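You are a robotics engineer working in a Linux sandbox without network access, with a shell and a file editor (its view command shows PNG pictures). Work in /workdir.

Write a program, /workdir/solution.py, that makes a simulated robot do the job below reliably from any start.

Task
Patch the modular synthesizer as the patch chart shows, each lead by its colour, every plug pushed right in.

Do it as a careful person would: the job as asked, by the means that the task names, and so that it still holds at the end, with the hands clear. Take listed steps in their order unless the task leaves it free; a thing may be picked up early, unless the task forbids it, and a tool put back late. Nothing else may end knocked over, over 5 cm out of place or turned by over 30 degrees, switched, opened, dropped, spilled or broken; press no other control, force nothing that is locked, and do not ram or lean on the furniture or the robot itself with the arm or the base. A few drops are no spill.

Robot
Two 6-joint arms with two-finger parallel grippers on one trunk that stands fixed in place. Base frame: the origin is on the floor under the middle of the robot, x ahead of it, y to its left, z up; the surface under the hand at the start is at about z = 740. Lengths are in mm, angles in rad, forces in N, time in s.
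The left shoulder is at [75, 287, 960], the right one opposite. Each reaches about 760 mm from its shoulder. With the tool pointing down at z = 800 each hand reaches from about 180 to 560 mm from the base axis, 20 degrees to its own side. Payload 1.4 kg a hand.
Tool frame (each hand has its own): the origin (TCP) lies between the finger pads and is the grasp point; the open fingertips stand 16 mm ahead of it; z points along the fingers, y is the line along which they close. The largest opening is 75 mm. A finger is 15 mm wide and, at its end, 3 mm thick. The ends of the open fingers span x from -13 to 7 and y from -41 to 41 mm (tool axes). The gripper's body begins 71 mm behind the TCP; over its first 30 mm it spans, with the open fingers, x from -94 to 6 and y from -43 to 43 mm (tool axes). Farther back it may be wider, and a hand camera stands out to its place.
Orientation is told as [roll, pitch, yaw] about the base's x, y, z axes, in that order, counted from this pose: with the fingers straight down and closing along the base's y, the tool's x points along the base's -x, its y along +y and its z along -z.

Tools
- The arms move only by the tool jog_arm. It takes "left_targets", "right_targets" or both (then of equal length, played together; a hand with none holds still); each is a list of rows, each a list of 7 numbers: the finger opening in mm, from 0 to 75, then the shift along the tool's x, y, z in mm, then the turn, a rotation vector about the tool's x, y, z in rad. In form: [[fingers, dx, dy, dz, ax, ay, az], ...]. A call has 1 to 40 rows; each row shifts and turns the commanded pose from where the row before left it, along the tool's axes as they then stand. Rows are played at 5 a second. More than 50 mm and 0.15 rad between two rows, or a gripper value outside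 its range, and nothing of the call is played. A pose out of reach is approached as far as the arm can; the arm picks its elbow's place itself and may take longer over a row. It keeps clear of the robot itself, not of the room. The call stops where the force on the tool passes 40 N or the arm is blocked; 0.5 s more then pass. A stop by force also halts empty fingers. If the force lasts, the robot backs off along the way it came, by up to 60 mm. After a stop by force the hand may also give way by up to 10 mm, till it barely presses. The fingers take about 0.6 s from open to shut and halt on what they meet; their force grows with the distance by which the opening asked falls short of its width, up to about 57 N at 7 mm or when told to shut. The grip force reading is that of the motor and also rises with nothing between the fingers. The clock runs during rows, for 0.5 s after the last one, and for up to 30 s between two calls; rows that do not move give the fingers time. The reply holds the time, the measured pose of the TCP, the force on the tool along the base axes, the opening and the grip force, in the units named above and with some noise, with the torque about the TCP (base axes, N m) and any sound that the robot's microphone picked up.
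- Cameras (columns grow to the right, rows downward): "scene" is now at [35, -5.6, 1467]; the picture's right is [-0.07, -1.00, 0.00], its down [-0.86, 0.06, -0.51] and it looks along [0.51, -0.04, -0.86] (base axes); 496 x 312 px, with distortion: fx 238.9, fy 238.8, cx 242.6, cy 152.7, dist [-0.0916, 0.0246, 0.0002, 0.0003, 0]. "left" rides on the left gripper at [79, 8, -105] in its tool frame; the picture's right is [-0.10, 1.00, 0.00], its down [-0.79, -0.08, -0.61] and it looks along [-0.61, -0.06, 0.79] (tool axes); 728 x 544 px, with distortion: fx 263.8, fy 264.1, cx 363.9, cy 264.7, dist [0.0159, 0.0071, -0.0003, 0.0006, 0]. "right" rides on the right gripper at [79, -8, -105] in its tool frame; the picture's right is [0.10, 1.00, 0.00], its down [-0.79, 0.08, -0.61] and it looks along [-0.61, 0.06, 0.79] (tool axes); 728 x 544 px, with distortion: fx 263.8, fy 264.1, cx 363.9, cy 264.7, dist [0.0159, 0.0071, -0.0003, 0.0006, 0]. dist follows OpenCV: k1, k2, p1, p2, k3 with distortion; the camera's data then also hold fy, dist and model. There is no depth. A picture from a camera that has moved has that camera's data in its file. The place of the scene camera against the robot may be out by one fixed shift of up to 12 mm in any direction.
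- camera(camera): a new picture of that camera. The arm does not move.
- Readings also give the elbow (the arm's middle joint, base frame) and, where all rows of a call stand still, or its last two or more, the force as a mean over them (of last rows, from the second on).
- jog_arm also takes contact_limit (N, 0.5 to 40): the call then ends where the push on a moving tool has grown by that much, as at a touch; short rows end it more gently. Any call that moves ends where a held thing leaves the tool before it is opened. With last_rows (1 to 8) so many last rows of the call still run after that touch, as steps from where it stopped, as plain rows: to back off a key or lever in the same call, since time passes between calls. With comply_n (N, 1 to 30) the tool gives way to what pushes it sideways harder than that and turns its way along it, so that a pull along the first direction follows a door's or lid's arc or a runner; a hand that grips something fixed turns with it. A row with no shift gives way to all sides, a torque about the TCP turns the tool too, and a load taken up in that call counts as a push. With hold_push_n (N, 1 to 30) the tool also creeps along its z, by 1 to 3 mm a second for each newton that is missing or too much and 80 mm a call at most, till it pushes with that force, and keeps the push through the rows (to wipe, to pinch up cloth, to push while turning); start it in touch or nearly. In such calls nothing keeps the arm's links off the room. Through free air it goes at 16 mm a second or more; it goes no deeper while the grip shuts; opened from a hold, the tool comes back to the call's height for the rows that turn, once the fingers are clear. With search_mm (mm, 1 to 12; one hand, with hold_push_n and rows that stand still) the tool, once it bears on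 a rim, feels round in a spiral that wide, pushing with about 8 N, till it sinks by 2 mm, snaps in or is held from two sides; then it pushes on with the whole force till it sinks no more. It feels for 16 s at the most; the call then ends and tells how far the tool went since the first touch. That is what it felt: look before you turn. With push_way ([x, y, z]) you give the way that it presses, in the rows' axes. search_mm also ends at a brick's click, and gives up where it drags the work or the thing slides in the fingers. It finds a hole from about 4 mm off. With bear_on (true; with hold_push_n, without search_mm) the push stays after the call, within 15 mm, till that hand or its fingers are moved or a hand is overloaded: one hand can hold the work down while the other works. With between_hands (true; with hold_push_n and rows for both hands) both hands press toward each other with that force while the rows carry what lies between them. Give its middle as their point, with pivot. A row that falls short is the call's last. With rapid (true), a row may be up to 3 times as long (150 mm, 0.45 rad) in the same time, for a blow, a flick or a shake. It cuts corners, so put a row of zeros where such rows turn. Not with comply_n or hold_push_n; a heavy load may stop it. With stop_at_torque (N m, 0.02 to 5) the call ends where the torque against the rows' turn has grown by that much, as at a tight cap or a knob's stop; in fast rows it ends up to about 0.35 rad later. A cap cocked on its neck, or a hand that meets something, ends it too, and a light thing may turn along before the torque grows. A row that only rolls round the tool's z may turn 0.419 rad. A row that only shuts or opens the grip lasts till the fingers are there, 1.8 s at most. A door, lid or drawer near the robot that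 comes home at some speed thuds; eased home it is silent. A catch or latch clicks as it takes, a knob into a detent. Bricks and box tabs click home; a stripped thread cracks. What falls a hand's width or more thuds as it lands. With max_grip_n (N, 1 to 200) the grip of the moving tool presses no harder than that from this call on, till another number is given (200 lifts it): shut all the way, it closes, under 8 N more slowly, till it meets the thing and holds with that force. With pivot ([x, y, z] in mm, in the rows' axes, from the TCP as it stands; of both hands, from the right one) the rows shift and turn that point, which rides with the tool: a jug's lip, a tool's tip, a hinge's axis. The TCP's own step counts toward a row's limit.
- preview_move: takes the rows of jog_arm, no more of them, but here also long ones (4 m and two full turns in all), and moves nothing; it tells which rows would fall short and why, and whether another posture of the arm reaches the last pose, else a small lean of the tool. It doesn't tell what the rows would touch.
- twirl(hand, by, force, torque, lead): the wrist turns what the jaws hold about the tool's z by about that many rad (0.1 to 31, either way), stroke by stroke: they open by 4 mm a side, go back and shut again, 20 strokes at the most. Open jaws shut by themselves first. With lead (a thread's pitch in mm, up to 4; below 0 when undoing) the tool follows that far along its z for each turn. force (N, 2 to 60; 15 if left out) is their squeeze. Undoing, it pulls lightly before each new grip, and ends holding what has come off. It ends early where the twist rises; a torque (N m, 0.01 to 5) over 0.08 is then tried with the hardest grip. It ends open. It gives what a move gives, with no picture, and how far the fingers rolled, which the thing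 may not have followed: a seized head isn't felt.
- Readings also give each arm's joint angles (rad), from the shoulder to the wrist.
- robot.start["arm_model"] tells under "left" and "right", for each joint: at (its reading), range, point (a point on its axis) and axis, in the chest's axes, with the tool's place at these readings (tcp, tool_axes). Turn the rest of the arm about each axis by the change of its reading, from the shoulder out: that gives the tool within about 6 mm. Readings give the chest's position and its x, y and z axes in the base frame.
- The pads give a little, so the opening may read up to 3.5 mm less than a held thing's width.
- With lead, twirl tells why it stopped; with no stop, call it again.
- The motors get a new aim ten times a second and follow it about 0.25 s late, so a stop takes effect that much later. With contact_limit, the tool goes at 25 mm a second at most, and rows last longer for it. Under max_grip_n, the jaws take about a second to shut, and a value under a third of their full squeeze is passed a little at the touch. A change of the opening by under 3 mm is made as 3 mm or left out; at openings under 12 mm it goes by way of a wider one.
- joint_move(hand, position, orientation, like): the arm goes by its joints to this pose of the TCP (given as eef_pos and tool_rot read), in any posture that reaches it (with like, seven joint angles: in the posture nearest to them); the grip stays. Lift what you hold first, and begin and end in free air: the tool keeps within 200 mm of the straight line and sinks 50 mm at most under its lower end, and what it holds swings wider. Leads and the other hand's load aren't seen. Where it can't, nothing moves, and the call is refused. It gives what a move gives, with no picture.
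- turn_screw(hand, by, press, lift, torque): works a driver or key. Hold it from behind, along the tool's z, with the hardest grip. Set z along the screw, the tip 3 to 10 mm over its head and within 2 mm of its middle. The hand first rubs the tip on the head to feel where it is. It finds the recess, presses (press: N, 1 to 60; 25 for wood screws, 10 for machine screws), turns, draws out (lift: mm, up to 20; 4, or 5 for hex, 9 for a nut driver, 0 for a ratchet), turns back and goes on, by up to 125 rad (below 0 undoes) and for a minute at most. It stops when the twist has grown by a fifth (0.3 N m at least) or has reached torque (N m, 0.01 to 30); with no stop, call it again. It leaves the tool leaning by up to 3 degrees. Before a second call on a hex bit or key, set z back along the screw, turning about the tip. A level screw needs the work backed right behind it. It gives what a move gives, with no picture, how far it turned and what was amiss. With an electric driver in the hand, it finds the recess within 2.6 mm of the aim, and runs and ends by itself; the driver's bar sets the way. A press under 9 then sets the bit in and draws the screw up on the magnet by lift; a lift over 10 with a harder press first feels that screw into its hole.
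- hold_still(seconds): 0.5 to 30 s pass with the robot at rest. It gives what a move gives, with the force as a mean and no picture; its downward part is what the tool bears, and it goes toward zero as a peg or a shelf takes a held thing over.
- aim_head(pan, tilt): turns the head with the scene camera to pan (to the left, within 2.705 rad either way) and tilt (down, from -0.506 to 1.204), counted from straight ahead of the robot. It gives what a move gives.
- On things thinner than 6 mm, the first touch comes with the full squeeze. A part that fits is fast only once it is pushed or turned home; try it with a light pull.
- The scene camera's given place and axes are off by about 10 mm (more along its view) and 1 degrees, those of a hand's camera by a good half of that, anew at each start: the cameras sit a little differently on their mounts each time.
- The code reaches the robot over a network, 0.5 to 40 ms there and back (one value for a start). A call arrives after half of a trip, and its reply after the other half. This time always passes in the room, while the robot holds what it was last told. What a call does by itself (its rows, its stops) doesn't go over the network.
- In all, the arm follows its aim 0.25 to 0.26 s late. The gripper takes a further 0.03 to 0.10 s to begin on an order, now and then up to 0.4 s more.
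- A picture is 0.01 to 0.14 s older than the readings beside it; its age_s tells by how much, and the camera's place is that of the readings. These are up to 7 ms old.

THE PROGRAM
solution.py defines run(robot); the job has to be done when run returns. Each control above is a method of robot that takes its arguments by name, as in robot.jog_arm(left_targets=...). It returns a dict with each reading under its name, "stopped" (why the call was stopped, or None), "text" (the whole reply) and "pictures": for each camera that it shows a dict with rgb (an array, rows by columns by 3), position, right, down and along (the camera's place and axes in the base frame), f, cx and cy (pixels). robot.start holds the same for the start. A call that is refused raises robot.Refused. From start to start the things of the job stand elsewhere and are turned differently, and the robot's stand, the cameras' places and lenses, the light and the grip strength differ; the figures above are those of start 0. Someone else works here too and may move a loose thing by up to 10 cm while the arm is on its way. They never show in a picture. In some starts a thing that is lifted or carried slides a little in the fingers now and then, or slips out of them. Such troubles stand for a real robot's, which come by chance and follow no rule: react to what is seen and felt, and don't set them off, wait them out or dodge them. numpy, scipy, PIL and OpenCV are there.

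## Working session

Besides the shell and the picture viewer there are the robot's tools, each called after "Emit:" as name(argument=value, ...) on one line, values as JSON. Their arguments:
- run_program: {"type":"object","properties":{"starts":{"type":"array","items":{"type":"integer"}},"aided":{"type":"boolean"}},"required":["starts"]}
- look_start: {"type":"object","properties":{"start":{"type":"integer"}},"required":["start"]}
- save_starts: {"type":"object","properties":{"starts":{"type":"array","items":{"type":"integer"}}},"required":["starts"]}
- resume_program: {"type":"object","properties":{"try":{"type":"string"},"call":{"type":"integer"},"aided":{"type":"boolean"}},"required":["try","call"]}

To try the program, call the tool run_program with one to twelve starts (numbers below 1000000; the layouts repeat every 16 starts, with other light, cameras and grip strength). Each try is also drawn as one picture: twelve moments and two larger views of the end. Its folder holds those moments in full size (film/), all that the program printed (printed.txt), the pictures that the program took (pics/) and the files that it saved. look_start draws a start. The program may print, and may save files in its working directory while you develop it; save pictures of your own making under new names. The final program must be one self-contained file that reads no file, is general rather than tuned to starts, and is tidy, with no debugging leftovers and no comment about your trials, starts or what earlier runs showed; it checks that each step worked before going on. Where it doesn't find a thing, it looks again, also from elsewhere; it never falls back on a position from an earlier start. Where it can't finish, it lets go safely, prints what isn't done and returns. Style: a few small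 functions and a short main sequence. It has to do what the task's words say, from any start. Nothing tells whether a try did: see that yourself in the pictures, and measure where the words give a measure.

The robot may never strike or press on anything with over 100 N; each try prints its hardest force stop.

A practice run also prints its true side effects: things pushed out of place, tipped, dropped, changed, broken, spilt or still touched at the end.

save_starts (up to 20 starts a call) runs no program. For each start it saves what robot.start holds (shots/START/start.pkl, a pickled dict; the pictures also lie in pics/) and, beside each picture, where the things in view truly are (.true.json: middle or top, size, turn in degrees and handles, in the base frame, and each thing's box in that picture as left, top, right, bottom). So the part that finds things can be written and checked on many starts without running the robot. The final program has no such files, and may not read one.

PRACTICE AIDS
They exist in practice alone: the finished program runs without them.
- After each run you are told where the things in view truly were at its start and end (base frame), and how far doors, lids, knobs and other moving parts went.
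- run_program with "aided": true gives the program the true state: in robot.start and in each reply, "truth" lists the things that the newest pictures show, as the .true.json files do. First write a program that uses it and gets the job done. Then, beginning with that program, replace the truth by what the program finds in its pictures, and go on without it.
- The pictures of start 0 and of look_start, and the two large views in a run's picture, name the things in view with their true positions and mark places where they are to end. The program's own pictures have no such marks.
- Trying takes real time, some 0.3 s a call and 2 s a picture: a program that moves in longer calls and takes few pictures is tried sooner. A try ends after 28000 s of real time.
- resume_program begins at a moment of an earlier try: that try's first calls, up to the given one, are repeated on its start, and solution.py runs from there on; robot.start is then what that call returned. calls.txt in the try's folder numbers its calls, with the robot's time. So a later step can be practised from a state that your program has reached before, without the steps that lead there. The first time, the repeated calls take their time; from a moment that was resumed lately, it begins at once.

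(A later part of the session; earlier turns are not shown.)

```bash
cd /workdir && cat src/a_geom.py src/b_world.py src/c_view.py
```

```text
"""Patch the modular synthesizer as its patch chart shows.

Everything is reckoned in the panel's frame: origin in the middle of the panel's top, x toward the knobs,
y to the left, z up. Lengths are in mm.
"""
import contextlib
import functools
import itertools

import cv2
import numpy as np
from scipy.sparse.csgraph import dijkstra
from scipy.spatial.distance import cdist
from scipy.spatial.transform import Rotation

DOWN = np.diag([-1.0, 1.0, -1.0])
UP = np.array([0.0, 0.0, 1.0])
TRUNK = [((-500, -426, 0), (162, 426, 860)), ((-500, -90, 0), (20, 90, 2000))]    # boxes in the base frame


# ---------------------------------------------------------------- geometry

def unit(v):
    return v / (np.linalg.norm(v, axis=-1, keepdims=True) + 1e-12)


def rot(vector):
    return Rotation.from_rotvec(vector).as_matrix()


def rotvec(R):
    return Rotation.from_matrix(R).as_rotvec()


def euler(axes, *angles):
    return Rotation.from_euler(axes, np.stack(np.broadcast_arrays(*angles), -1)).as_matrix()


def pose(R, place, point=(0, 0, 0)):
    """The pose, or poses, with axes R that bring the own `point` to `place`."""
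    p = place - (R @ np.asarray(point, float)[..., None])[..., 0]
    T = np.zeros(p.shape[:-1] + (4, 4))
    T[..., :3, :3], T[..., :3, 3], T[..., 3, 3] = R, p, 1
    return T


def shifted(T, by):
    return pose(T[..., :3, :3], T[..., :3, 3] + by)


def nudged(T, d):
    return pose(rot(d[:3]) @ T[:3, :3], T[:3, 3] + d[3:])


def between(A, B):
    """The turn and the shift that lead from pose A to pose B."""
    return np.r_[rotvec(B[:3, :3] @ A[:3, :3].T), B[:3, 3] - A[:3, 3]]


def apply(T, points):
    moved = np.atleast_2d(points) @ np.swapaxes(T[..., :3, :3], -1, -2) + T[..., None, :3, 3]
    return moved[..., 0, :] if np.ndim(points) == 1 else moved


def inv(T):
    return np.linalg.inv(T)


def leaning(heading, lean):
    """Tool axes with the fingers leaning from straight down toward `heading`, the camera behind them."""
    return euler('ZY', np.radians(heading), -np.radians(lean)) @ DOWN


def grid(*axes):
    return np.stack(np.meshgrid(*axes, indexing='ij'), -1).reshape(-1, len(axes)).astype(float)


class Linkage:
    """Closed-form kinematics of one arm, in the base frame."""
    UPPER, FORE, BEND, WRIST, TCP = 264.0, 252.25, 0.2402, 74.1, np.array([44.0, 0.0, 166.3])
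    LOW = np.array([-2.0, -0.4, 0.52, -1.44, 0.15, -1.98])
    HIGH = np.array([2.0, 1.95, 2.75, 1.44, 2.99, 1.98])
    LEVERS = np.array([500, 500, 400, 350, 350, 300])    # about how far the hand goes for each joint's radian
    # Balls that fill the forearm and the wrist (link, place across and along it) and the hand, and their radii.
    LINKS = np.array([(0, -51, 20), (0, -30, 145), (0, -7, 216), (0, 0, 256), (1, 0, 65), (1, -66, 72)])
    HAND = np.array([(-42, 0, -151), (-45, 0, -65), (86, 0, -118), *grid((-80, -9), (-54, 54), [-58]), *grid([-5], (-36, 36), [5])])
    RADII = np.array([86, 40, 44, 52, 37, 37, 33, 40, 10, 14, 14, 14, 14, 10, 10])

    def __init__(self, side):
        self.foot = np.array([60.1, 300.0 * side, 960.0])

    def reach_out(self, q):
        """The elbow, the forearm's end and the wrist's centre."""
        fore = q[..., 1] + q[..., 2] - self.BEND
        angles = np.stack([q[..., 1], fore, fore + self.BEND + q[..., 3]], -1)
        lengths = np.array([self.UPPER, self.FORE, self.WRIST])
        out, up = 20 + np.cumsum(lengths * np.sin(angles), -1), np.cumsum(lengths * np.cos(angles), -1)
        return self.foot + np.stack([out * np.cos(q[..., :1]), out * np.sin(q[..., :1]), up], -1)

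    def fk(self, q):
        R = euler('ZYX', q[..., 0], q[..., 1:4].sum(-1) - np.pi, np.pi / 2 - q[..., 4]) @ leaning(-np.degrees(q[..., 5]), 0)
        return pose(R, self.reach_out(q)[..., 2, :], -self.TCP)

    def balls(self, q):
        points, (link, x, z) = self.reach_out(q), self.LINKS.T
        along = unit(np.diff(points, axis=-2))[..., link, :]
        across = np.cross(unit(np.cross(UP, points[..., 2:, :] - self.foot)), along)
        return np.concatenate([points[..., link, :] + x[:, None] * across + z[:, None] * along, apply(self.fk(q), self.HAND)], -2)

    def room(self, q, others):
        """How far the arm is from being stopped short of the trunk or of the other arm's balls."""
        balls = self.balls(q)
        gaps = (np.linalg.norm(balls[..., None, :] - others, axis=-1) - self.RADII).min(-1)
        return (np.minimum(gaps, distance(balls, TRUNK)) - self.RADII).min(-1) - 10

    def ik(self, T):
        w = apply(T, -self.TCP) - self.foot
        q1 = np.arctan2(w[..., 1], w[..., 0])
        pitch, side, roll = Rotation.from_matrix(euler('ZY', -q1, 0) @ T[..., :3, :3] @ DOWN).as_euler('YXZ').T
        out = np.hypot(w[..., 0], w[..., 1]) - 20 + self.WRIST * np.sin(pitch)
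        up = w[..., 2] + self.WRIST * np.cos(pitch)
        cos = (out ** 2 + up ** 2 - self.UPPER ** 2 - self.FORE ** 2) / (2 * self.UPPER * self.FORE)
        bend = np.arccos(np.clip(cos, -1, 1)) - np.maximum(cos - 1, 0)
        q2 = np.arctan2(out, up) - np.arctan2(self.FORE * np.sin(bend), self.UPPER + self.FORE * np.cos(bend))
        q3 = bend + self.BEND
        return np.stack([q1, q2, q3, pitch + np.pi - q2 - q3, np.pi / 2 - side, -roll], -1)

    def slack(self, q):
        """How far the joints are from their nearest limit; below 0 the pose is out of reach."""
        return np.minimum(q - self.LOW, self.HIGH - q).min(-1)

    def slopes(self, q, point):
        """How the tool's `point` moves with each joint."""
        return (apply(self.fk(q + 1e-5 * np.eye(6)), point) - apply(self.fk(q), point)).T / 1e-5


def tool_reading(reply, hand):
    return pose(euler('xyz', *reply[hand + '_tool_rot']) @ DOWN, np.array(reply[hand + '_eef_pos']))


# ---------------------------------------------------------------- the synthesizer, the plugs and the gripper

PANEL_HEIGHT, TABLE = 790.0, -50.0
JACKS = np.array([(x, 160 - 80 * module + y, 0.6) for module in range(5)
                  for x, y in ((-39.25, 20), (-39.25, -20), (-1.25, 0))])
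# Each lead's jacks. In this order, no plug in the front row stands in the way of a later one in the back row.
CHART = {'red': (0, 5), 'yellow': (1, 8), 'blue': (4, 11), 'pink': (7, 14), 'green': (10, 12)}
RADIUS, SLEEVE, PIN = 5.5, 13.0, 27.0    # a plug's radius; from its sleeve's middle to the sleeve's end and the pin's tip
HOLD = np.array([-1.0, 0.0, 11.0])       # where a plug is gripped, in the tool's frame
BEHIND = 2.5                             # how far that is behind the sleeve's middle

# Obstacles are boxes, from their lowest to their highest corner: table, case, knobs, chart, tape recorder.
FIXTURES = [((-2000, -2000, -500), (2000, 2000, TABLE)), ((-66, -215, -99), (66, 215, 1)),
            ((24, -190, -99), (44, 190, 11)), ((260, -350, -99), (400, 350, 300)), ((-150, 480, -99), (400, 900, 80))]

# Sections through a finger: z, x of its back, thickness at the front and at the back.
FINGER = [(16, -8, 3, 3), (-10, -30, 8, 9), (-38, -60, 19, 27), (-50, -95, 23, 33), (-70, -95, 23, 33)]
HOUSING = [((-94, 6), (-44, 44), (-94, -70)), ((-79, -9), (-35, 35), (-200, -94)),
           ((-9, 73), (-12, 12), (-128, -116)), ((73, 97), (-22, 22), (-128, -102))]


def gripper_blocks(gap):
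    """The gripper as blocks of eight corners in the tool's frame; the camera and its stalk come last."""
    sections = np.array([[(6, 0, z), (6, front, z), (x, 0, z), (x, back, z)] for z, x, front, back in FINGER], float)
    finger = np.concatenate([sections[:-1], sections[1:]], 1) + [0, gap / 2, 0]
    return np.concatenate([finger, finger * [1, -1, 1], [grid(*box) for box in HOUSING]])


@functools.lru_cache()
def gripper_points(gap):
    u = grid(*[np.linspace(0, 1, 4)] * 3)[:, None]
    weights = np.where(grid(*[(0, 1)] * 3), u, 1 - u).prod(-1)
    return (weights @ gripper_blocks(gap)).reshape(-1, 3)


def distance(points, boxes):
    """How far the points are outside the nearest box."""
    x, y, z = np.moveaxis(points, -1, 0).astype(np.float32, order='C')
    nearest = np.inf
    for (x0, y0, z0), (x1, y1, z1) in np.float32(boxes):
        across = np.maximum(np.maximum(x0 - x, x - x1), np.maximum(y0 - y, y - y1))
        nearest = np.minimum(nearest, np.maximum(across, np.maximum(z0 - z, z - z1)))
    return nearest


def clearance(T, gap, boxes):
    """The room that the gripper has at the poses T. Its fingertips may touch what is under them."""
    points = gripper_points(gap)
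    return distance(apply(T, points) + np.outer(np.clip(points[:, 2] + 6, 0, 12), UP), boxes).min(-1)


# ---------------------------------------------------------------- pictures and the panel in them

def camera_pose(picture):
    u, _, vt = np.linalg.svd(np.array([picture['right'], picture['down'], picture['along']]).T)
    return pose(u @ vt, np.array(picture['position']))


class View:
    """A picture, the pose T of its camera and a mask of what the robot itself doesn't hide."""

    def __init__(self, picture, T):
        self.T, self.K = T, np.array([[picture['f'], 0, picture['cx']], [0, picture['fy'], picture['cy']], [0, 0, 1]])
        source = cv2.initUndistortRectifyMap(self.K, np.array(picture['dist']), None, self.K, picture['rgb'].shape[1::-1], cv2.CV_32F)
        smooth = cv2.GaussianBlur(picture['rgb'].astype(np.float32), (0, 0), 0.6)
        self.image = cv2.remap(smooth, *source, cv2.INTER_LINEAR, borderMode=cv2.BORDER_REPLICATE)
        self.log = np.log(self.image + 8)
        self.tint = self.log[..., ::2] - self.log[..., 1:2]
        self.free = cv2.remap(np.ones_like(source[0]), *source, cv2.INTER_NEAREST)

    def project(self, points, T=None):
        P = (self.K @ inv(self.T if T is None else T)[:3]).astype(points.dtype)
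        u, v, w = P[:, :3] @ points.reshape(-1, 3).T + P[:, 3:]
        return np.stack([u, v] / np.maximum(w, 1), -1).reshape(points.shape[:-1] + (2,))

    def slopes(self, points, T):
        """Where the points are seen, and how that changes as the camera turns and shifts."""
        at = self.project(points, T)
        return at, np.stack([self.project(points, nudged(T, d)) - at for d in 1e-4 * np.eye(6)], -1) / 1e-4

    def cover(self, blocks):
        """A mask that is 0 where these convex sets of points show."""
        mask = np.ones_like(self.free)
        for block in blocks:
            block = block[apply(inv(self.T), block)[:, 2] > 5]
            if len(block):
                cv2.fillConvexPoly(mask, cv2.convexHull(self.project(block).clip(-9000, 9000).round().astype(np.int32)), 0)
        return mask

    def layers(self, image):
        """The image for points above the panel, and for those below it, which the synthesizer's case may hide."""
        return np.dstack([image, image * self.cover([grid(np.linspace(-66, 66, 12), np.linspace(-215, 215, 40), [0])])])

    def read(self, layers, points):
        values = sample(layers, self.project(points))
        return np.where(points[..., 2] < -2, values[..., 1], values[..., 0])


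def sample(image, pixels):
    values = cv2.remap(image, pixels.reshape(len(pixels), -1, 2).astype(np.float32), None, cv2.INTER_LINEAR)
    return values.reshape(pixels.shape[:-1] + image.shape[2:])


def find_panel(view):
    """The panel's pose in the base frame by its pattern of light and dark modules, and how well that fits."""
    cell, cheek, modules = 4.0, (70, 45, 30), [(170, 155, 140), (150, 150, 155), (60, 75, 105), (55, 55, 60)]
    pattern = np.full((40, 108, 3), cheek, np.float32)
    pattern[36:] = 150, 115, 70
    for i, shade in enumerate((0, 2, 1, 3, 0)):
        pattern[4:36, 4 + 20 * i:24 + 20 * i] = modules[shade]
    ground = grid(np.arange(100, 850, cell), np.arange(-800, 800, cell), [0]).reshape(-1, 400, 3)
    best = (-1, None)
    for yaw in np.radians(np.arange(-75, 76, 2.5)):
        frame = pose(rot(yaw * UP), PANEL_HEIGHT * UP)
        above = sample(view.log, view.project(apply(frame, ground)))
        _, fit, _, (col, row) = cv2.minMaxLoc(cv2.matchTemplate(above, np.log(pattern + 8), cv2.TM_CCOEFF_NORMED))
        if fit > best[0]:
            best = fit, pose(frame[:3, :3], apply(frame, ground[row, col] + cell * np.array([19.5, 53.5, 0])))
    return best


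def panel_edges():
    """Points on the panel's edges, the way to their brighter side and the colour channel that shows it."""
    rows = [(x, y, 0, 0, side, 0, 0) for y, side in ((120, 1), (40, -1), (-40, 1), (-120, -1)) for x in range(-61, 62, 5)]
    for y in grid((160, 0, -160), range(-35, 36, 5)).sum(1):
        rows += [(-64.25, y, -0.7, 1, 0, 0, 2), (65.1, y, 0.7, -1, 0, 0, 2)]
    rows = np.array(rows)
    return rows[:, :3], rows[:, 3:6], rows[:, 6].astype(int)


EDGE_AT, EDGE_SIDE, EDGE_CHANNEL = panel_edges()


def edge_profiles(view, T, reach):
    """The rise in brightness across each edge point, by half pixels; how the points move; which are in view."""
    at, slopes = view.slopes(EDGE_AT, T)
    along = unit(view.project(EDGE_AT + np.cross(EDGE_SIDE, 0.5 * UP), T) - at)
    across = along[:, ::-1] * [-1, 1]
    across *= np.sign(((view.project(EDGE_AT + 0.5 * EDGE_SIDE, T) - at) * across).sum(1, keepdims=True))
    line = at[:, None] + np.arange(-reach - 2, reach + 2.1, 0.5)[:, None] * across[:, None]
    profile = sum(sample(view.log, line + k * along[:, None]) for k in (-1.5, 0, 1.5)) / 3
    light = np.exp(profile[np.arange(len(at)), :, EDGE_CHANNEL])
    rise = 2 * (light[:, 6:-2] - light[:, 2:-6]) / (light[:, 8:] + light[:, :-8])
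    seen = (sample(view.free, line) > 0.9) & (apply(inv(T), EDGE_AT)[:, 2:] > 30)
    seen = seen[:, 8:] & seen[:, :-8]
    return rise * seen, np.einsum('ij,ijk->ik', across, slopes), seen[:, 2 * reach]


def hole_centres(view, T):
    """The jacks whose holes show, and the holes' pixels."""
    offsets = grid(np.linspace(-4, 4, 33), np.linspace(-4, 4, 33), [0])
    radius = np.linalg.norm(offsets, axis=1)
    pixels = view.project(JACKS[:, None] + offsets, T)
    light = sample(view.image, pixels).max(-1)
    rim, dark = np.percentile(light[:, radius > 3], 25, axis=1), light[:, radius < 2.5].min(1)
    size = np.linalg.svd(pixels[:, [32, -33]] - pixels[:, :1], compute_uv=False)[:, 1]
    shows = (sample(view.free, pixels) > 0.9).all(1) & (dark < 0.7 * rim) & (rim - dark > 8) & (size > 3.5)
    weight = (np.clip((dark + rim)[:, None] / 2 - light, 0, None) * (radius < 3.8))[shows, :, None]
    return JACKS[shows], (pixels[shows] * weight).sum(1) / weight.sum(1)


def climb(score, cov, rounds, count):
    """The offset from zero with the best score, by ever narrower random draws."""
    draw, mean = np.random.default_rng(0), np.zeros(len(cov))
    for step in range(rounds):
        tries = draw.multivariate_normal(mean, cov, count)
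        best = tries[np.argsort(-score(tries, step))[:count // 12]]
        mean, cov = best.mean(0), 1.25 * np.cov(best.T) + 0.1 * cov
    return mean


def fit_camera(view, doubt, share):
    """The camera's pose by the panel's edges and holes, and its covariance; None unless this share of the edges fits."""
    rise, slopes, _ = edge_profiles(view, view.T, 70)
    maps = [cv2.GaussianBlur(np.clip(rise - 0.08, 0, 0.3), (0, 1), blur) for blur in np.geomspace(20, 3, 12)]

    def score(tries, step):
        return maps[step][np.arange(len(rise)), np.clip(np.rint(2 * tries @ slopes.T).astype(int) + 140, 0, 280)].sum(1)

    T = nudged(view.T, climb(score, doubt, 12, 800))
    for reach in (8, 5, 4, 3, 2, 2):
        rise, slopes, seen = edge_profiles(view, T, reach + 1)
        peak = np.argmax(rise[:, 2:-2], 1) + 2
        a, b, c = (rise[np.arange(len(peak)), peak + i] for i in (-1, 0, 1))
        edge = (b > 0.15) & (b >= a) & (b >= c) & (a > 0) & (c > 0)
        jacks, holes = hole_centres(view, T) if reach <= 3 else (JACKS[:0], np.zeros((0, 2)))
        at, hole_slopes = view.slopes(jacks, T)
        A = np.vstack([slopes[edge], hole_slopes.reshape(-1, 6)])
        off = np.r_[((peak + 0.5 * (a - c) / np.minimum(a - 2 * b + c, -1e-6)) / 2 - reach - 1)[edge], (holes - at).ravel()]
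        worth, d = np.r_[np.ones(edge.sum()), np.full(holes.size, 8)], np.zeros(6)
        for _ in range(5):
            weight = worth / (1 + ((off - A @ d) / (0.25 * reach)) ** 2) ** 2
            firmness = A.T @ (A * weight[:, None]) + inv(doubt)
            d = np.linalg.solve(firmness, A.T @ (weight * off) - inv(doubt) @ between(view.T, T))
        T = nudged(T, d)
    fits = (np.abs(off - A @ d) < 0.8)[:edge.sum()].sum()
    view.fit = fits, seen.sum(), len(jacks)
    return (T, inv(firmness)) if fits > share * max(110, seen.sum()) else None
```

```bash
cd /workdir && cat src/d_plug.py src/e_arm.py
```

```text
# ---------------------------------------------------------------- plugs in the pictures

# Colours as (log red/green, log blue/green): the leads, and the wood, panel and wall behind them.
TINTS = {'red': (1.15, -0.17), 'yellow': (0.24, -1.4), 'blue': (-0.33, 0.46), 'green': (-0.75, -0.65), 'pink': (0.68, 0.3)}
BACKDROPS = [(0.22, -0.33), (0.08, -0.08), (0.38, 0.1), (0.55, -0.45)]
BLUE_MODULE, ITS_TINT = grid((-66, 66), (-122, -38), [0]), (-0.2, 0.24)


def colour_map(view, colour):
    """How much each pixel is of the lead's colour, from -1 to 1."""
    red, blue = cv2.split(view.tint)

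    def share(back_red, back_blue):
        way = TINTS[colour][0] - back_red, TINTS[colour][1] - back_blue
        return ((red - back_red) * way[0] + (blue - back_blue) * way[1]) / (way[0] ** 2 + way[1] ** 2 + 1e-3)

    core = np.all([share(*other) > 0.45 for other in BACKDROPS + [t for name, t in TINTS.items() if name != colour]], 0)
    core &= (share(*ITS_TINT) > 0.45) | (view.cover([BLUE_MODULE]) > 0)
    away = cv2.distanceTransform((~core).astype(np.uint8), cv2.DIST_L2, 5)
    weight, *around = (cv2.GaussianBlur(np.float32(away > 2.5) * part, (0, 0), 2) for part in (1, red, blue))
    rim = np.clip((share(*(around / (weight + 1e-6))) - 0.45) / 0.3, -1, 1)
    return view.layers(np.where(away > 2.5, -1, np.where(weight < 0.01, 1, rim)).astype(np.float32))


# Points on a plug's outline (along it, across it, toward its rim), the way out there, and the part: side, end, tail.
OUTLINE = np.array([(s, (5.2 + s / 55) * side, 0, 0, side, 0, 0) for s in (-11, -6, -1, 4, 8, 11.5) for side in (-1, 1)]
                   + [(SLEEVE, t, np.sqrt(27.5 - t * t), 1, 0, 0, 1) for t in (-3.4, -2, -0.7, 0.7, 2, 3.4)]
                   + [(s, (5.4 + s / 7.2) * side, 0, 0, side, 0, 2) for s in (-16, -19, -22, -25) for side in (-1, 1)])


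def agreement(view, colours, middles, axes):
    """How well each outline point lies on an edge of the colour, for plugs with these middles and axes."""
    ray = middles - view.T[:3, 3]
    across = unit(np.cross(axes, ray))
    rim = np.cross(across, axes) * -np.sign((axes * ray).sum(-1, keepdims=True))
    pixel = np.linalg.norm(ray[0]) / view.K[0, 0]
    probes = OUTLINE[:, None, :3] + OUTLINE[:, None, 3:6] * np.array([[-pixel], [pixel], [-2.4], [3]])
    values = view.read(colours, np.float32(middles)[:, None] + np.float32(probes.reshape(-1, 3)) @ np.float32(np.stack([axes, across, rim], 1)))
    return values.reshape(len(ray), -1, 4) @ [0.25, -0.25, 0.25, -0.25]


def plug_frame(axis):
    """Axes with z along the plug and x as far upward as can be."""
    y = unit(np.cross(axis, UP + [1e-3, 0, 0]))
    return np.stack([np.cross(y, axis), y, axis], -1)


class Plug:
    """A plug by its sleeve's middle and its axis toward the pin; `scores` tell how well each sight shows it."""

    def __init__(self, middle, axis, scores=()):
        self.middle, self.axis, self.scores = middle, axis, np.array(scores)

    def moved(self, T):
        return Plug(apply(T, self.middle), T[..., :3, :3] @ self.axis, self.scores)

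    def along(self, mm):
        return self.middle + np.multiply.outer(mm, self.axis)

    def lies(self):
        return self.middle[2] < TABLE + 2 * RADIUS and abs(self.axis[2]) < 0.25

    def score(self):
        """Off the table it takes two sights to place a plug."""
        return np.sort(np.r_[0, self.scores])[-1 if self.lies() else -2]

    def refit(self, sights, spread=(3, 3, 3, 0.25, 0.25), lying=1):
        """The plug near this one that fits best in the sights, pairs of a view and its colour map. The spread is in
        depth, across and along the plug as the last sight shows it, then in tilt, the first two ways."""
        across = unit(np.cross(self.axis, self.middle - sights[-1][0].T[:3, 3]))
        frame = np.array([np.cross(across, self.axis), across, self.axis])

        def vary(d):
            return self.middle + d[:, :3] @ frame, unit(self.axis + d[:, 3:] @ frame[:2])

        def score(d, _):
            middles, axes = vary(d)
            height, tilt = middles[:, 2] - TABLE - RADIUS, np.abs(axes[:, 2])
            unlikely = np.minimum(0.02 * np.abs(height) + 0.4 * tilt, 0.2) + 0.1 * np.maximum(-1.5 - height, 0)
            fit = sum(agreement(*sight, middles, axes).mean(1) for sight in sights)
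            return fit - lying * unlikely - 0.005 * ((d / spread) ** 2).sum(1)

        middles, axes = vary(climb(score, np.diag(np.square(spread)), 9, 240)[None])
        agree = np.array([agreement(*sight, middles, axes)[0] for sight in sights])
        parts = np.sort([agree[:, OUTLINE[:, 6] == part].mean(1) for part in range(3)], 0)
        return Plug(middles[0], axes[0], (parts[0] + parts[1]) / 2)


def sights_of(views, colour):
    return [(view, colour_map(view, colour)) for view in views]


def plug_near(spot, sights):
    """The plug that fits best around this spot, whichever way it points."""
    draw = np.random.default_rng(0)
    axes = unit(draw.normal(size=(1500, 3)) * [1, 1, 0.1 if spot[2] < TABLE + 2 * RADIUS else 1])
    middles = spot + axes * draw.uniform(-12, 12, (1500, 1)) + draw.normal(size=(1500, 3)) * [1.2, 1.2, 0.5]
    best = np.argmax(sum(agreement(*sight, middles, axes).mean(1) for sight in sights))
    fits = [Plug(middles[best], sign * axes[best]).refit(sights) for sign in (1, -1)]
    return max(fits, key=lambda fit: fit.scores.sum())


def stands_out(plug, sights):
    """False if what looks like a plug is only a part of some larger thing of its colour."""
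    view, colours = sights[np.argmax(plug.scores)]
    around = plug.middle + grid(range(-44, 45, 2), range(-44, 45, 2), [0])
    return not plug.lies() or (view.read(colours, around[None]) > 0).mean() < 0.27


def in_line(plug, other, sights):
    """True if the sight that shows the plug best shows the other one at the same spot."""
    best = np.argmax(plug.scores)
    eye = sights[best][0].T[:3, 3]
    return other.scores[best] > 0.4 and np.linalg.norm(np.cross(unit(plug.middle - eye), other.along([-8, 0, 8]) - eye), axis=1).min() < 8


def find_plugs(sights, low, high, allowed):
    """The plugs that the sights show between the corners `low` and `high`, where they are `allowed`; the best first."""
    space = np.float32(np.stack(np.meshgrid(*map(np.arange, low, high, (4, 4, 5)), indexing='ij'), -1))
    widths = [np.zeros(space.shape[:3])]
    for view, colours in sights:
        thick = view.layers(cv2.distanceTransform(np.uint8(colours[..., 0] > 0), cv2.DIST_L2, 5))
        radius = view.read(thick, space) * ((space - view.T[:3, 3]) @ view.T[:3, 2]) / view.K[0, 0]
        widths.append(np.minimum(radius, 3 * RADIUS - 1.5 * radius))
    second, first = np.sort(widths, 0)[-2:]
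    width = np.where(space[..., 2] > TABLE + RADIUS, second, np.maximum(0.9 * first, 1.1 * second))
    crowding = cv2.blur(np.float32(width[..., 0] > 3.2), (23, 23))[..., None]
    space, rank, plugs = space[width > 3.2], (width * (1 - crowding) ** 2)[width > 3.2], []
    left = (distance(space, FIXTURES[:2]) > 2) & allowed(space)
    while left.any() and len(plugs) < 10:
        spot = space[np.argmax(rank * left)]
        plugs.append(plug_near(spot, sights))
        left &= np.linalg.norm(space[:, None] - np.vstack([spot, plugs[-1].along([-16, -8, 0, 8])]), axis=-1).min(1) > 11
    plugs.sort(key=lambda plug: np.maximum(plug.scores, 0).sum(), reverse=True)
    plugs = [plug for i, plug in enumerate(plugs) if plug.score() > 0.45 and allowed(plug.middle) and stands_out(plug, sights)
             and not any(in_line(plug, better, sights) for better in plugs[:i])]
    return sorted(plugs, key=Plug.score, reverse=True)


def trace_cord(plug, sights, other_end):
    """Points along the plug's cord. Where no sight shows it, it is taken to run toward its other end."""
    gaps = [(view, cv2.distanceTransform(np.uint8(colours[..., 0] < 0), cv2.DIST_L2, 5)) for view, colours in sights]
    draw, points, way = np.random.default_rng(0), [plug.along(-24)], -plug.axis
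    for _ in range(15):
        ways = unit(way + 0.4 * draw.normal(size=(400, 3)))
        ahead = points[-1] + ways[:, None] * np.linspace(4, 20, 5)[:, None]
        off = sum(np.minimum(sample(gap, view.project(ahead)), 5).mean(1) for view, gap in gaps)
        way = ways[np.argmin(off - ways @ (way + 3.5 * unit(other_end - points[-1])))]
        points.append(points[-1] + 10 * way)
    return np.array(points)


# ---------------------------------------------------------------- the arms

GAZE = np.array([-0.26, 0, 0.97])    # from a hand's camera to the clear middle of its view, in the tool's frame


class Arm:
    """One arm. From its camera's pictures of the panel it learns its own errors: the offsets of its six joints,
    the turn and shift of its camera on the mount, and the turn and shift of the panel."""
    DOUBT = np.diag(np.r_[0.015, 0.02, 0.025, 0.04, 0.04, 0.04, [0.012] * 3, [4] * 3, 0.03, 15, 15, 4] ** 2)
    SLIDE = np.diag(np.r_[[0] * 12, 0.06, 15, 15, 0] ** 2)    # the added doubt when the synthesizer has slid
    WOBBLE = np.diag(np.repeat([0.004, 0.8], 3) ** 2)         # what the errors don't explain of the camera's pose
    FRICTION = np.array([3, 13, 7, 7, 4, 4]) / 1000           # how far the joints trail their aim, rad
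    STIFFNESS = np.array([80, 80, 80, 10, 10, 10]) * 1000     # N mm / rad
    PARKED = np.array([0.9, -0.25, 1.9, 1.2, np.pi / 2, 0])

    def __init__(self, robot, hand):
        self.robot, self.hand, self.side = robot, hand, 1 if hand == 'left' else -1
        self.linkage, self.other = Linkage(self.side), None
        self.parked = self.PARKED * [self.side, 1, 1, 1, 1, 1]
        self.read(robot.start)
        self.aim, self.gap, self.held, self.snapped = self.joints, 75, None, False
        self.given_mount = inv(tool_reading(self.reply, hand)) @ camera_pose(self.reply['pictures'][hand])
        self.given_panel = pose(np.eye(3), PANEL_HEIGHT * UP)
        self.errors, self.cov, self.sag = np.zeros(16), self.DOUBT, np.zeros(6)

    def read(self, reply):
        self.reply, self.joints = reply, self.linkage.ik(tool_reading(reply, self.hand))

    def panel(self, errors=None):
        errors = self.errors if errors is None else errors
        return self.given_panel @ pose(rot(errors[12] * UP), errors[13:])

    def mount(self, errors=None):
        errors = self.errors if errors is None else errors
        return self.given_mount @ pose(rot(errors[6:9]), errors[9:12])

    def tool(self, joints=None, errors=None):
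        errors = self.errors if errors is None else errors
        return inv(self.panel(errors)) @ self.linkage.fk((self.joints if joints is None else joints) + errors[:6])

    def camera(self, errors):
        return self.tool(None, errors) @ self.mount(errors)

    def solve(self, T):
        return self.linkage.ik(self.panel() @ T) - self.errors[:6]

    def slack(self, T):
        return self.linkage.slack(self.solve(T))

    def at(self, point=HOLD):
        return apply(self.tool(), point)

    def shoulder(self):
        return apply(inv(self.panel()), self.linkage.foot)

    def outward(self, places):
        """The headings from the shoulder to these places."""
        way = places - self.shoulder()
        return np.degrees(np.arctan2(way[..., 1], way[..., 0]))

    def width(self):
        return self.reply[self.hand + '_finger_gap']

    def holds(self):
        return self.gap == 0 and 7.5 < self.width() < 12

    def stays(self):
        """Where the joints are while the other arm works."""
        return self.joints if self.holds() else self.parked

    def learn(self, camera, noise):
        """A Kalman step with this measured pose of the camera."""
        errors = self.errors
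        for _ in range(3):
            off = between(self.camera(errors), camera)
            slopes = np.stack([off - between(self.camera(errors + d), camera) for d in 1e-5 * np.eye(16)], 1) / 1e-5
            gain = self.cov @ slopes.T @ inv(slopes @ self.cov @ slopes.T + noise)
            errors = self.errors + gain @ (off + slopes @ (errors - self.errors))
        self.errors, self.cov = errors, self.cov - gain @ slopes @ self.cov

    def look(self):
        """A view from the hand's camera, placed by the panel where that shows. It also notices if the panel has slid."""
        picture = self.robot.camera(camera=self.hand)['pictures'][self.hand]
        self.joints = self.linkage.ik(camera_pose(picture) @ inv(self.given_mount))
        view, before = View(picture, self.camera(self.errors)), self.panel()
        view.free *= cv2.erode(view.cover(apply(self.tool(), gripper_blocks(self.width())[:10])), None)
        slopes = np.stack([between(view.T, self.camera(self.errors + d)) for d in 1e-5 * np.eye(16)], 1) / 1e-5
        for slid, limit in ((False, 14), (True, 40), (False, 40)):
            cov = self.cov + self.SLIDE * (1 if slid else 0.001)
            doubt = slopes @ cov @ slopes.T + self.WOBBLE
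            fit = fit_camera(view, 3 * doubt + np.diag(np.diag(doubt)) * (not slid), 0.8 if slid else 0.42)
            off = fit and between(view.T, fit[0])
            if fit: view.off, view.chi, view.slid = off, off @ inv(doubt + fit[1]) @ off, slid
            view.placed = bool(fit) and off @ inv(doubt + fit[1]) @ off < limit
            if view.placed:
                view.T, self.cov = fit[0], cov
                self.learn(view.T, fit[1] + self.WOBBLE)
                if slid:
                    self.other.given_panel = self.panel() @ inv(before) @ self.other.given_panel
                    self.other.cov = self.other.cov + 0.03 * self.SLIDE
                break
        return view

    def rows(self, path):
        poses = self.linkage.fk(np.vstack([self.aim, path]))
        steps = inv(poses[:-1]) @ poses[1:]
        return np.c_[np.full(len(path), self.gap), steps[:, :3, 3], rotvec(steps[:, :3, :3])]

    def grip(self, gap, newtons=200):
        self.gap = gap
        return play({self: [self.aim] * 5}, max_grip_n=newtons)

    def halt(self):
        """Let the arm come to rest and aim it at where it then is."""
        self.read(self.robot.hold_still(seconds=0.5))
        self.aim = self.joints
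        position, orientation, like = (self.reply[self.hand + name] for name in ('_eef_pos', '_tool_rot', '_joint angles'))
        with contextlib.suppress(self.robot.Refused):
            self.read(self.robot.joint_move(hand=self.hand, position=position, orientation=orientation, like=like))

    def line(self, goal):
        """Poses on the way to the goal: the grip goes straight while the joints turn the tool evenly."""
        turns = self.tool(np.linspace(self.joints, self.solve(goal), 25))[:, :3, :3]
        return pose(turns, np.linspace(self.at(), apply(goal, HOLD), 25), HOLD)

    def route(self, goal, boxes, room, others):
        """Joint angles on a way to the goal, with such detours back, sideways and up as keep the strain low."""
        steps = grid(range(13), range(3), range(-1, 3), range(7)).astype(int)
        poses = shifted(self.line(goal)[2 * steps[:, 0]], steps[:, 1:] * [-55, 55 * self.side, 30] @ self.panel()[:3, :3])
        way, strain = self.solve(poses), self.strain(poses, self.gap, boxes, others, room)
        lengths = (1 + cdist(way * Linkage.LEVERS, way * Linkage.LEVERS)) * (cdist(steps, steps, 'chebyshev') == 1)
        start, end = np.flatnonzero(~steps[:, 1:].any(1))[[0, -1]]
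        after = dijkstra(lengths * (1 + strain + strain[:, None]), indices=end, return_predecessors=True)[1]
        path = [after[start]]
        while path[-1] != end:
            path.append(after[path[-1]])
        return way[path] + self.sag

    def nudge(self, goal, pace=5):
        """A straight move with allowance for the joints' friction."""
        ahead = self.sag + self.FRICTION * np.clip((self.solve(goal) - self.joints) / 0.006, -1, 1)
        return sweep({self: self.solve(self.line(goal)[4::5]) + ahead}, pace)

    def settle(self, goal, point, tolerance):
        """Bring the tool's `point` to within the tolerance of its place at the goal, in free air."""
        for _ in range(3):
            if np.linalg.norm((apply(goal, point) - self.at(point)) / tolerance) < 1:
                break
            before = self.joints
            self.nudge(goal)
            lag, moved = self.aim - self.joints, self.joints - before
            self.sag = self.sag + 0.5 * (np.abs(moved) > 0.003) * (lag - self.FRICTION * np.sign(moved) - self.sag)
            self.sag = np.clip(self.sag, lag - 1.2 * self.FRICTION, lag + 1.2 * self.FRICTION).clip(-0.03, 0.03)

    def press(self, poses, point, forces):
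        """Follow the poses, a row to each, while the tool's `point` bears on what it touches with these forces."""
        way = self.solve(poses)
        ahead = self.sag + 0.7 * self.FRICTION * np.clip(np.diff(way, axis=0, prepend=way[:1]) / 0.002, -1, 1)
        return play({self: way + ahead + forces @ self.panel()[:3, :3].T @ self.linkage.slopes(way[0], point) / self.STIFFNESS})

    def room(self, poses, others=None):
        """The arm's room at these poses, with the other arm at these joint angles or else parked."""
        return self.linkage.room(self.solve(poses), self.other.linkage.balls(self.other.parked if others is None else others))

    def strain(self, poses, gap, boxes, others=None, room=9):
        """How much the poses lack of comfortable reach and room; about 10 where either is used up."""
        lack = 1000 * np.maximum(0.1 - self.slack(poses), 0) ** 2 + np.maximum(18 - self.room(poses, others), 0) ** 2 / 25
        lack[lack < 80] += 16 * np.maximum(1 - clearance(poses[lack < 80], gap, boxes) / room, 0) ** 2
        return lack

    def aloft(self, place, pin=(0, 0, 0), others=None):
        """An easy pose with the grip at this place in the air and the held plug's pin as near as can be to that way."""
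        turn, lean, roll = grid((-15, 0, 15, 30, 45), range(20, 91, 10), range(-105, 106, 15)).T
        R = leaning(self.outward(place) - self.side * turn, lean) @ euler('Z', np.radians(roll))
        poses = pose(R, place, HOLD)
        cost = np.abs(turn) / 20 + np.abs(lean - 40) / 40 + np.abs(roll) / 60 + 2 * (self.side * roll < 0)
        return poses[np.argmin(cost - 12 * R @ self.held.axis @ pin + self.strain(poses, 10, FIXTURES[:2], others))]

    def viewpoint(self, target, boxes, unlike, turn=0, slant=25, far=280, roll=0):
        """The tool pose that shows the target above the fingertips, from elsewhere than the views that it is to be
        `unlike`, and as near as can be to the wished turn from the arm's own direction (toward its other side),
        slant from straight down, distance and roll of the camera."""
        change = grid(range(-60, 61, 15), range(-30, 31, 10), range(-40, 121, 40))
        turns, slants, fars = (change + [turn, slant, far]).T
        R = leaning(self.outward(target) - self.side * turns, slants - 15) @ rot(np.radians(roll) * GAZE)
        poses = pose(R, target, self.mount()[:3, 3] + np.outer(fars, GAZE))
        room = np.minimum(clearance(poses, 75, boxes), 30 + self.room(poses, self.other.stays()))
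        slack = self.slack(poses)
        cost = np.abs(change) @ [1.5, 1.5, 0.3] + (slack < 0.05) * (1500 - 10000 * slack) + 100 * np.maximum(45 - room, 0)
        for view in unlike:
            cost += 300 * np.maximum(0.6 - np.linalg.norm(R @ GAZE - unit(target - view.T[:3, 3]), axis=1), 0)
        return poses[np.argmin(cost)]


def play(paths, **options):
    """Send the arms' aims along paths of joint angles, a row to each unless it is too far. True if nothing stopped them."""
    steps = np.stack([arm.rows(path)[:, 1:].reshape(-1, 2, 3) for arm, path in paths.items()])
    parts = (np.linalg.norm(steps, axis=3) / (46, 0.138)).max((0, 2)).astype(int) + 1
    paths = {arm: np.concatenate([np.linspace(a, b, n + 1)[1:] for a, b, n in zip([arm.aim, *path], path, parts)])
             for arm, path in paths.items()}
    mover = next(iter(paths))
    for rows in np.array_split(np.arange(parts.sum()), parts.sum() // 40 + 1):
        try:
            reply = mover.robot.jog_arm(**{arm.hand + '_targets': arm.rows(path[rows]).tolist() for arm, path in paths.items()}, **options)
        except mover.robot.Refused as why:
            note('REFUSED', why)
            return False
        mover.snapped = 'snap' in reply['text']
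        if reply['stopped'] or 'out of reach' in reply['text']:
            mover.why = reply['text']
            mover.halt()
            mover.other.halt()
            return False
        for arm in (mover, mover.other):
            arm.read(reply)
        for arm, path in paths.items():
            arm.aim = path[rows[-1]]
    return True


def sweep(corners, pace):
    """Play paths through these joint angles at about `pace` mm a row, easing in and out, unless a wrist would flip over."""
    if any(np.abs(np.diff(way, axis=0)).max(initial=0) > 0.9 for way in corners.values()):
        note('FLIP')
        return False
    corners = {arm: np.vstack([arm.aim, np.clip(way, Linkage.LOW - 0.04, Linkage.HIGH + 0.04)]) for arm, way in corners.items()}
    lengths = {arm: np.r_[0, np.cumsum(np.linalg.norm(np.diff(way, axis=0) * Linkage.LEVERS, axis=1))] + 1e-9
               for arm, way in corners.items()}
    t = np.linspace(0, 1, int(1.3 * max(length[-1] for length in lengths.values()) / pace) + 3)[1:]
    share = 0.5 * t + 0.5 * t * t * (3 - 2 * t)
    return play({arm: np.stack([np.interp(share * lengths[arm][-1], lengths[arm], angles) for angles in way.T], 1)
                 for arm, way in corners.items()})
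```

```bash
cd /workdir && cat src/f_bench.py dev/x2.py dev/dbg.py
```

```text
# ---------------------------------------------------------------- looking around

PROUD = 2    # a plug that seems to stand higher than this is pushed again


def seated(jack):
    return Plug(JACKS[jack] + SLEEVE * UP, -UP)


def standing(sights, jack):
    """By how much the plug in this jack stands proud; None if no sight shows a plug there."""
    plug = seated(jack).refit(sights, (0.1, 1.5, 4, 0.002, 0.03), 0)
    off = plug.middle - seated(jack).middle
    note('standing?', jack, off, plug.scores)
    return off[2] if plug.scores.max() > 0.5 and np.hypot(*off[:2]) < 3.5 and off[2] > -4 else None


class Bench:
    """The two arms and those of them that aren't parked; the jacks that hold a plug, with its colour; the latest views
    of the table; and the places where a plug couldn't be taken."""
    CALIBRATION = [(40, 0, 30, 300, 0), (80, 30, 35, 260, 0), (-40, 10, 60, 260, 0), (120, -20, 50, 220, 0),
                   (80, 0, 15, 250, 60), (80, 0, 15, 250, -60)]

    def __init__(self, robot):
        self.robot, self.plugged, self.proud, self.views, self.misses, self.out = robot, {}, {}, [], [], set()
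        self.arms = left, right = Arm(robot, 'left'), Arm(robot, 'right')
        left.other, right.other, self.home = right, left, None

    def boxes(self, cords=False, also=()):
        """The obstacles, `also` plugs in these jacks; with `cords`, the room that the loops over the panel take up."""
        low, high = ((-20, -50, 0), (120, 50, 100)) if cords else ((-7, -7, 0), (7, 7, 45))
        return FIXTURES + [(JACKS[jack] + low, JACKS[jack] + high) for jack in (*self.plugged, *also)]

    def jacks_of(self, colour):
        return [jack for jack in self.plugged if self.plugged[jack] == colour]

    def done(self, colour):
        return all(self.plugged.get(jack) == colour and self.proud[jack] <= PROUD for jack in CHART[colour])

    def check(self, views, jacks):
        """Note which of the plugs in these jacks stand proud, and forget those whose jack shows empty."""
        views = [view for view in views if view.placed]
        empty = [tuple(jack) for view in views for jack in hole_centres(view, view.T)[0]]
        sights = [(view, np.max([colour_map(view, colour) for colour in CHART], 0)) for view in views]
        for jack in jacks if views else ():
            proud = standing(sights, jack)
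            if proud is not None:
                self.proud[jack] = max(self.proud[jack], proud)
            elif tuple(JACKS[jack]) in empty:
                note('EMPTY', jack)
                del self.plugged[jack]

    def park(self, arm):
        if arm in self.out:
            arm.gap = 75
            sweep({arm: arm.route(arm.tool(arm.parked), self.boxes(True), 40, arm.other.joints)}, 60)
            self.out.remove(arm)

    def go(self, arm, goal, room=40, pace=60, cords=False, avoid=()):
        """Bring the hand to the goal. The other one makes way, unless it holds a plug."""
        if not arm.other.holds():
            self.park(arm.other)
        self.out.add(arm)
        return sweep({arm: arm.route(goal, [*self.boxes(cords), *avoid], room, arm.other.joints)}, pace)

    def go_both(self, goals):
        """Move both hands at once. True if they have arrived and still hold their plugs."""
        return sweep({arm: arm.route(goal, self.boxes(), 30, None) for arm, goal in goals.items()}, 40) and self.both_hold()

    def both_hold(self):
        return all(arm.holds() for arm in self.arms)

    def view(self, arm, target, *how, avoid=(), unlike=()):
        arm.gap = 75
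        self.go(arm, arm.viewpoint(np.array(target, float), [*self.boxes(True), *avoid], unlike, *how), cords=True, avoid=avoid)
        return arm.look()

    def calibrate(self):
        """Find the panel with the head's camera and let each arm learn its errors from it. True if that worked."""
        for pan in (0, 0.5, -0.5):
            for arm in self.arms:
                self.park(arm)
                sweep({arm: [arm.parked]}, 60)
            self.robot.aim_head(pan=pan, tilt=0.95)
            picture = self.robot.camera(camera='scene')['pictures']['scene']
            fit, panel = find_panel(View(picture, camera_pose(picture)))
            for arm in self.arms:
                arm.given_panel, arm.errors, arm.cov = panel, np.zeros(16), Arm.DOUBT
            if fit > 0.6 and all(sum(self.view(arm, (-20, y * arm.side, 0), *how).placed for y, *how in self.CALIBRATION) >= 4
                                 for arm in self.arms):
                self.home = self.arms[0].panel() if self.home is None else self.home
                return True
        return False

    def finds_panel(self):
        """True if the panel shows where it is expected, or else is found anew."""
        return self.home is not None and self.survey(-90, 0).placed or self.calibrate()

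    def slid(self, points):
        """Where the points are in the frame that the panel had at first."""
        return apply(inv(self.home) @ self.arms[0].panel(), points)

    def site(self):
        """The place in front of the synthesizer that both hands reach best, and the way to the robot's left."""
        places, shoulders = grid([-150], range(-160, 161, 10), [0]), np.array([arm.shoulder() for arm in self.arms]) * [1, 1, 0]
        reach = np.linalg.norm(places[:, None] - shoulders, axis=2)
        return places[np.argmin(np.abs(reach - 440).max(1))], unit(shoulders[0] - shoulders[1])

    def nearest(self, place, bias=0):
        """The arm on this place's side; one that is out counts as nearer by `bias`."""
        aside = apply(self.arms[0].panel(), np.array(place, float))[1]
        return max(self.arms, key=lambda arm: arm.side * aside + bias * (arm in self.out))

    def survey(self, x, y, turn=0, slant=30, far=310, unlike=()):
        view = self.view(self.nearest((x, y, 0), 240 * (x < 60)), (x, y, TABLE / 2), turn, slant, far, unlike=unlike)
        self.views = self.views[-3:] + [view]
        return view

    def loose(self, sights):
        """The plugs that the sights show on the table or on the synthesizer."""
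        def allowed(points):
            missed = np.linalg.norm(points[..., None, :] - np.reshape(self.misses, (-1, 3)), axis=-1) < 15
            return (missed.sum(-1) < 2) & (self.slid(points)[..., 0] < np.where(points[..., 2] < TABLE + 15, 195, 80))

        return find_plugs(sights, (-340, -440, TABLE + RADIUS), (240, 340, 40), allowed)

    def search(self, colour):
        """Look at place after place till a loose plug of this colour shows well, also at a second look."""
        places = [(-150, 0), (-110, -220), (-130, 210), (130, -60), (60, -260), (110, 180), (-20, 0), (-250, -100), (-250, 130)]
        for place in sorted(places, key=lambda place: colour != 'blue' or place != (130, -60)):
            sights = sights_of([self.survey(*place)], colour)
            plugs = self.loose(sights)
            note('found', *plugs)
            for plug in plugs[:1]:
                sights += sights_of([self.survey(*plug.middle[:2], 25, 20, 240, self.views[-1:])], colour)
                plugs = [plug for plug in self.loose(sights) if plug.scores[-1] > 0.55 and plug.score() > 0.65]
                note('again', *plugs)
                if plugs:
                    return plugs, sights
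        return [], []

    def clutter(self, points):
        """How much lies on the table at these points, from 0 to 1."""
        amounts = np.zeros(points.shape[:-1])
        for view in self.views:
            odd = np.linalg.norm((view.tint - np.float32([0.27, -0.4])) / np.float32([0.25, 0.4]), axis=-1) > 1
            seen = view.read(view.layers((2 * np.float32(odd) - 1) * view.free), points)
            amounts = np.where(seen != 0, seen, amounts)
        return (amounts + 1) / 2

_job = run
def run(robot):
    job = open('/workdir/dev/job.txt').read().split()
    if job == ['all']: return _job(robot)
    bench = Bench(robot)
    if job[0] != 'new':
        what = restore(bench, job[0], int(job[1]))
        if what[0] in ('plug_in', 'held'):
            plug_held(bench, what[1]); lay_down(bench)
    for colour in job[2:] or [*CHART, 'inspect']:
        if colour == 'inspect': inspect(bench); continue
        if colour == 'stop': break
        for _ in range(3):
            if not bench.done(colour):
                patch(bench, colour)
    mark(bench, 'end', bench.plugged)
    for arm in bench.arms:
        bench.park(arm)


# ================= dev only
import pickle, time, sys, os
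np.set_printoptions(precision=1, suppress=True, linewidth=170)
LOG, TRUTH, CALLS, STATES = [], {}, [0], {}
def show(x):
    if isinstance(x, Plug): return f'P({x.middle} {np.round(x.axis * 100).astype(int)} {np.round(x.scores * 100).astype(int)})'.replace('  ', ' ')
    return f'{x:.1f}' if isinstance(x, float) else str(x)
OUT = open('notes.txt', 'w')
def note(*a): print(f'[{CALLS[0]} {TRUTH.get("t", 0):.0f}s]', *map(show, a), file=OUT, flush=True)
def mark(bench, *what):
    note('=====', *what[:4])
    STATES[CALLS[0]] = dict(what=what, plugged=dict(bench.plugged), home=bench.home, proud=dict(bench.proud), out=[a.hand for a in bench.out],
        arms=[{k: (v.middle, v.axis) if isinstance(v, Plug) else v for k, v in a.__dict__.items() if k not in ('robot', 'linkage', 'other')} for a in bench.arms])
    for a in STATES[CALLS[0]]['arms']: a['reply'] = {k: v for k, v in a['reply'].items() if k != 'pictures'}
def restore(bench, run, call):
    st = pickle.load(open(f'/workdir/runs/{run}/states.pkl', 'rb'))[call]
    bench.plugged = st['plugged']; bench.home = st['home']; bench.proud = st.get('proud', {}); bench.out = {a for a in bench.arms if a.hand in st['out']}; CALLS[0] = call
    for a, d in zip(bench.arms, st['arms']): a.__dict__.update(d); a.held = a.held and Plug(*a.held)
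    return st['what']
def dev_plug(arm, seen, colour):
    L = [t for t in TRUTH.get('now', []) if t['name'] == colour + ' plug']
    if not L: return
    c = [apply(inv(TRUTH.get('S', arm.panel())), np.array(t['centre'], float)) + [0, 0, 0] - 2.5 * seen.axis for t in L]; i = int(np.argmin([np.linalg.norm(x - seen.middle) for x in c]))
    a = arm.panel()[:3, :3] @ seen.axis
    note('      true', c[i] - seen.middle, 'tilt', L[i]['tilt'], 'est', round(np.degrees(np.arccos(-a[2]))))
def dev_truth(arm, colour=''):
    out = []
    for t in TRUTH.get('now', []):
        c = apply(inv(arm.panel()), np.array(t['centre'])).round().astype(int).tolist()
        if t['name'].startswith(colour) and t['name'].endswith(' plug') and (colour or c[2] > 20): out.append(f"{t['name'][0]}{c}y{t['yaw'] + 90:.0f}t{t['tilt']}")
        if t['name'].startswith('modular'): out.append(f"S{c}y{t['yaw'] + 90:.0f}t{t['tilt']}")
    return ' '.join(out).replace(', ', ' ')
def dev_look(arm): arm.look(); note('   truth', dev_truth(arm))
def dev_scene(bench, arm, colour=''):
    bench.robot.camera(camera='scene'); note('   scene', arm.at(HOLD), np.array(arm.reply[arm.hand + '_wrist_force']), dev_truth(arm, colour))
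def dev_trail(goal, tip, trail):
    f = unit(goal[:3, 2] * [1, 1, 0]); note('  trail', *[np.array([f, np.cross(UP, f), UP]) @ (p - apply(goal, tip)) for p in trail])
def dev_rel(arm, goal, tip):
    f = unit(goal[:3, 2] * [1, 1, 0]); return np.array([f, np.cross(UP, f), UP]) @ (arm.at(tip) - apply(goal, tip))
class Spy:
    def __init__(s, robot): s.r = robot; s.start = robot.start; s.Refused = robot.Refused
    def __getattr__(s, name):
        def call(**k):
            try: r = getattr(s.r, name)(**k)
            except s.Refused as e: note('NOTE refused:' + name, str(e)[:150]); raise
            CALLS[0] += 1; TRUTH['last'] = r
            if 'time_s' in r: TRUTH['t'] = r['time_s']
            if r.get('truth'):
                TRUTH['now'] = r['truth']
                for t in r['truth']:
                    if t['name'].startswith('modular'): TRUTH['S'] = pose(rot(np.radians(t['yaw'] + 90) * UP), np.array(t['centre']) + [0, 0, 20.])
            return r
        return call
_look, _play, _init = Arm.look, play, Arm.__init__
def init(self, robot, hand):
    if 'pictures' not in robot.start or hand not in robot.start['pictures']:
        robot.start = pickle.load(open('/workdir/shots/0/start.pkl', 'rb'))
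    _init(self, robot, hand)
def look(self, *a, **k):
    v = _look(self, *a, **k); r = TRUTH['last']; p = r['pictures'][self.hand]
    LOG.append(dict(hand=self.hand, pic={k: x for k, x in p.items() if k != 'rgb'}, jpg=cv2.imencode('.png', p['rgb'])[1], T=v.T, placed=v.placed, joints=self.joints, errors=self.errors, call=CALLS[0],
                    tool=self.tool(), mount=self.mount(), panel=self.panel(), given_mount=self.given_mount, given_panel=self.given_panel, blocks=apply(self.tool(), gripper_blocks(self.width())), truth=r.get('truth'), gap=self.width()))
    note(f'  look#{len(LOG) - 1} {self.hand[0]}', tuple(int(x) for x in v.fit), *((v.off * np.repeat([57.3, 1], 3), round(v.chi)) if hasattr(v, 'off') else ()), ('SLID' if v.slid else '') if v.placed else 'UNPLACED')
    return v
def play(paths, **k):
    self = next(iter(paths)); self.why = ''; ok = _play(paths, **k)
    text = self.why or self.reply['text']
    if not ok: note('  STOP', [a.hand[0] for a in paths], [l[:130] for l in text.split('\n') if 'reach' in l or 'stopped' in l], *[(a.joints * 100).round().astype(int) for a in sorted((self, self.other), key=lambda a: a.hand)])
    if 'heard' in text: note('  ', [l for l in text.split('\n') if 'heard' in l])
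    return ok
Arm.look, Arm.__init__ = look, init
_run = run
def run(robot):
    t0 = time.time()
    try: _run(Spy(robot))
    except Exception:
        import traceback; print(''.join(l for l in traceback.format_exc().splitlines(True) if '^' not in l)[-900:])
    finally:
        pickle.dump(LOG, open('log.pkl', 'wb')); pickle.dump(STATES, open('states.pkl', 'wb')); print('real s', round(time.time() - t0), 'cpu', round(time.process_time()))
```

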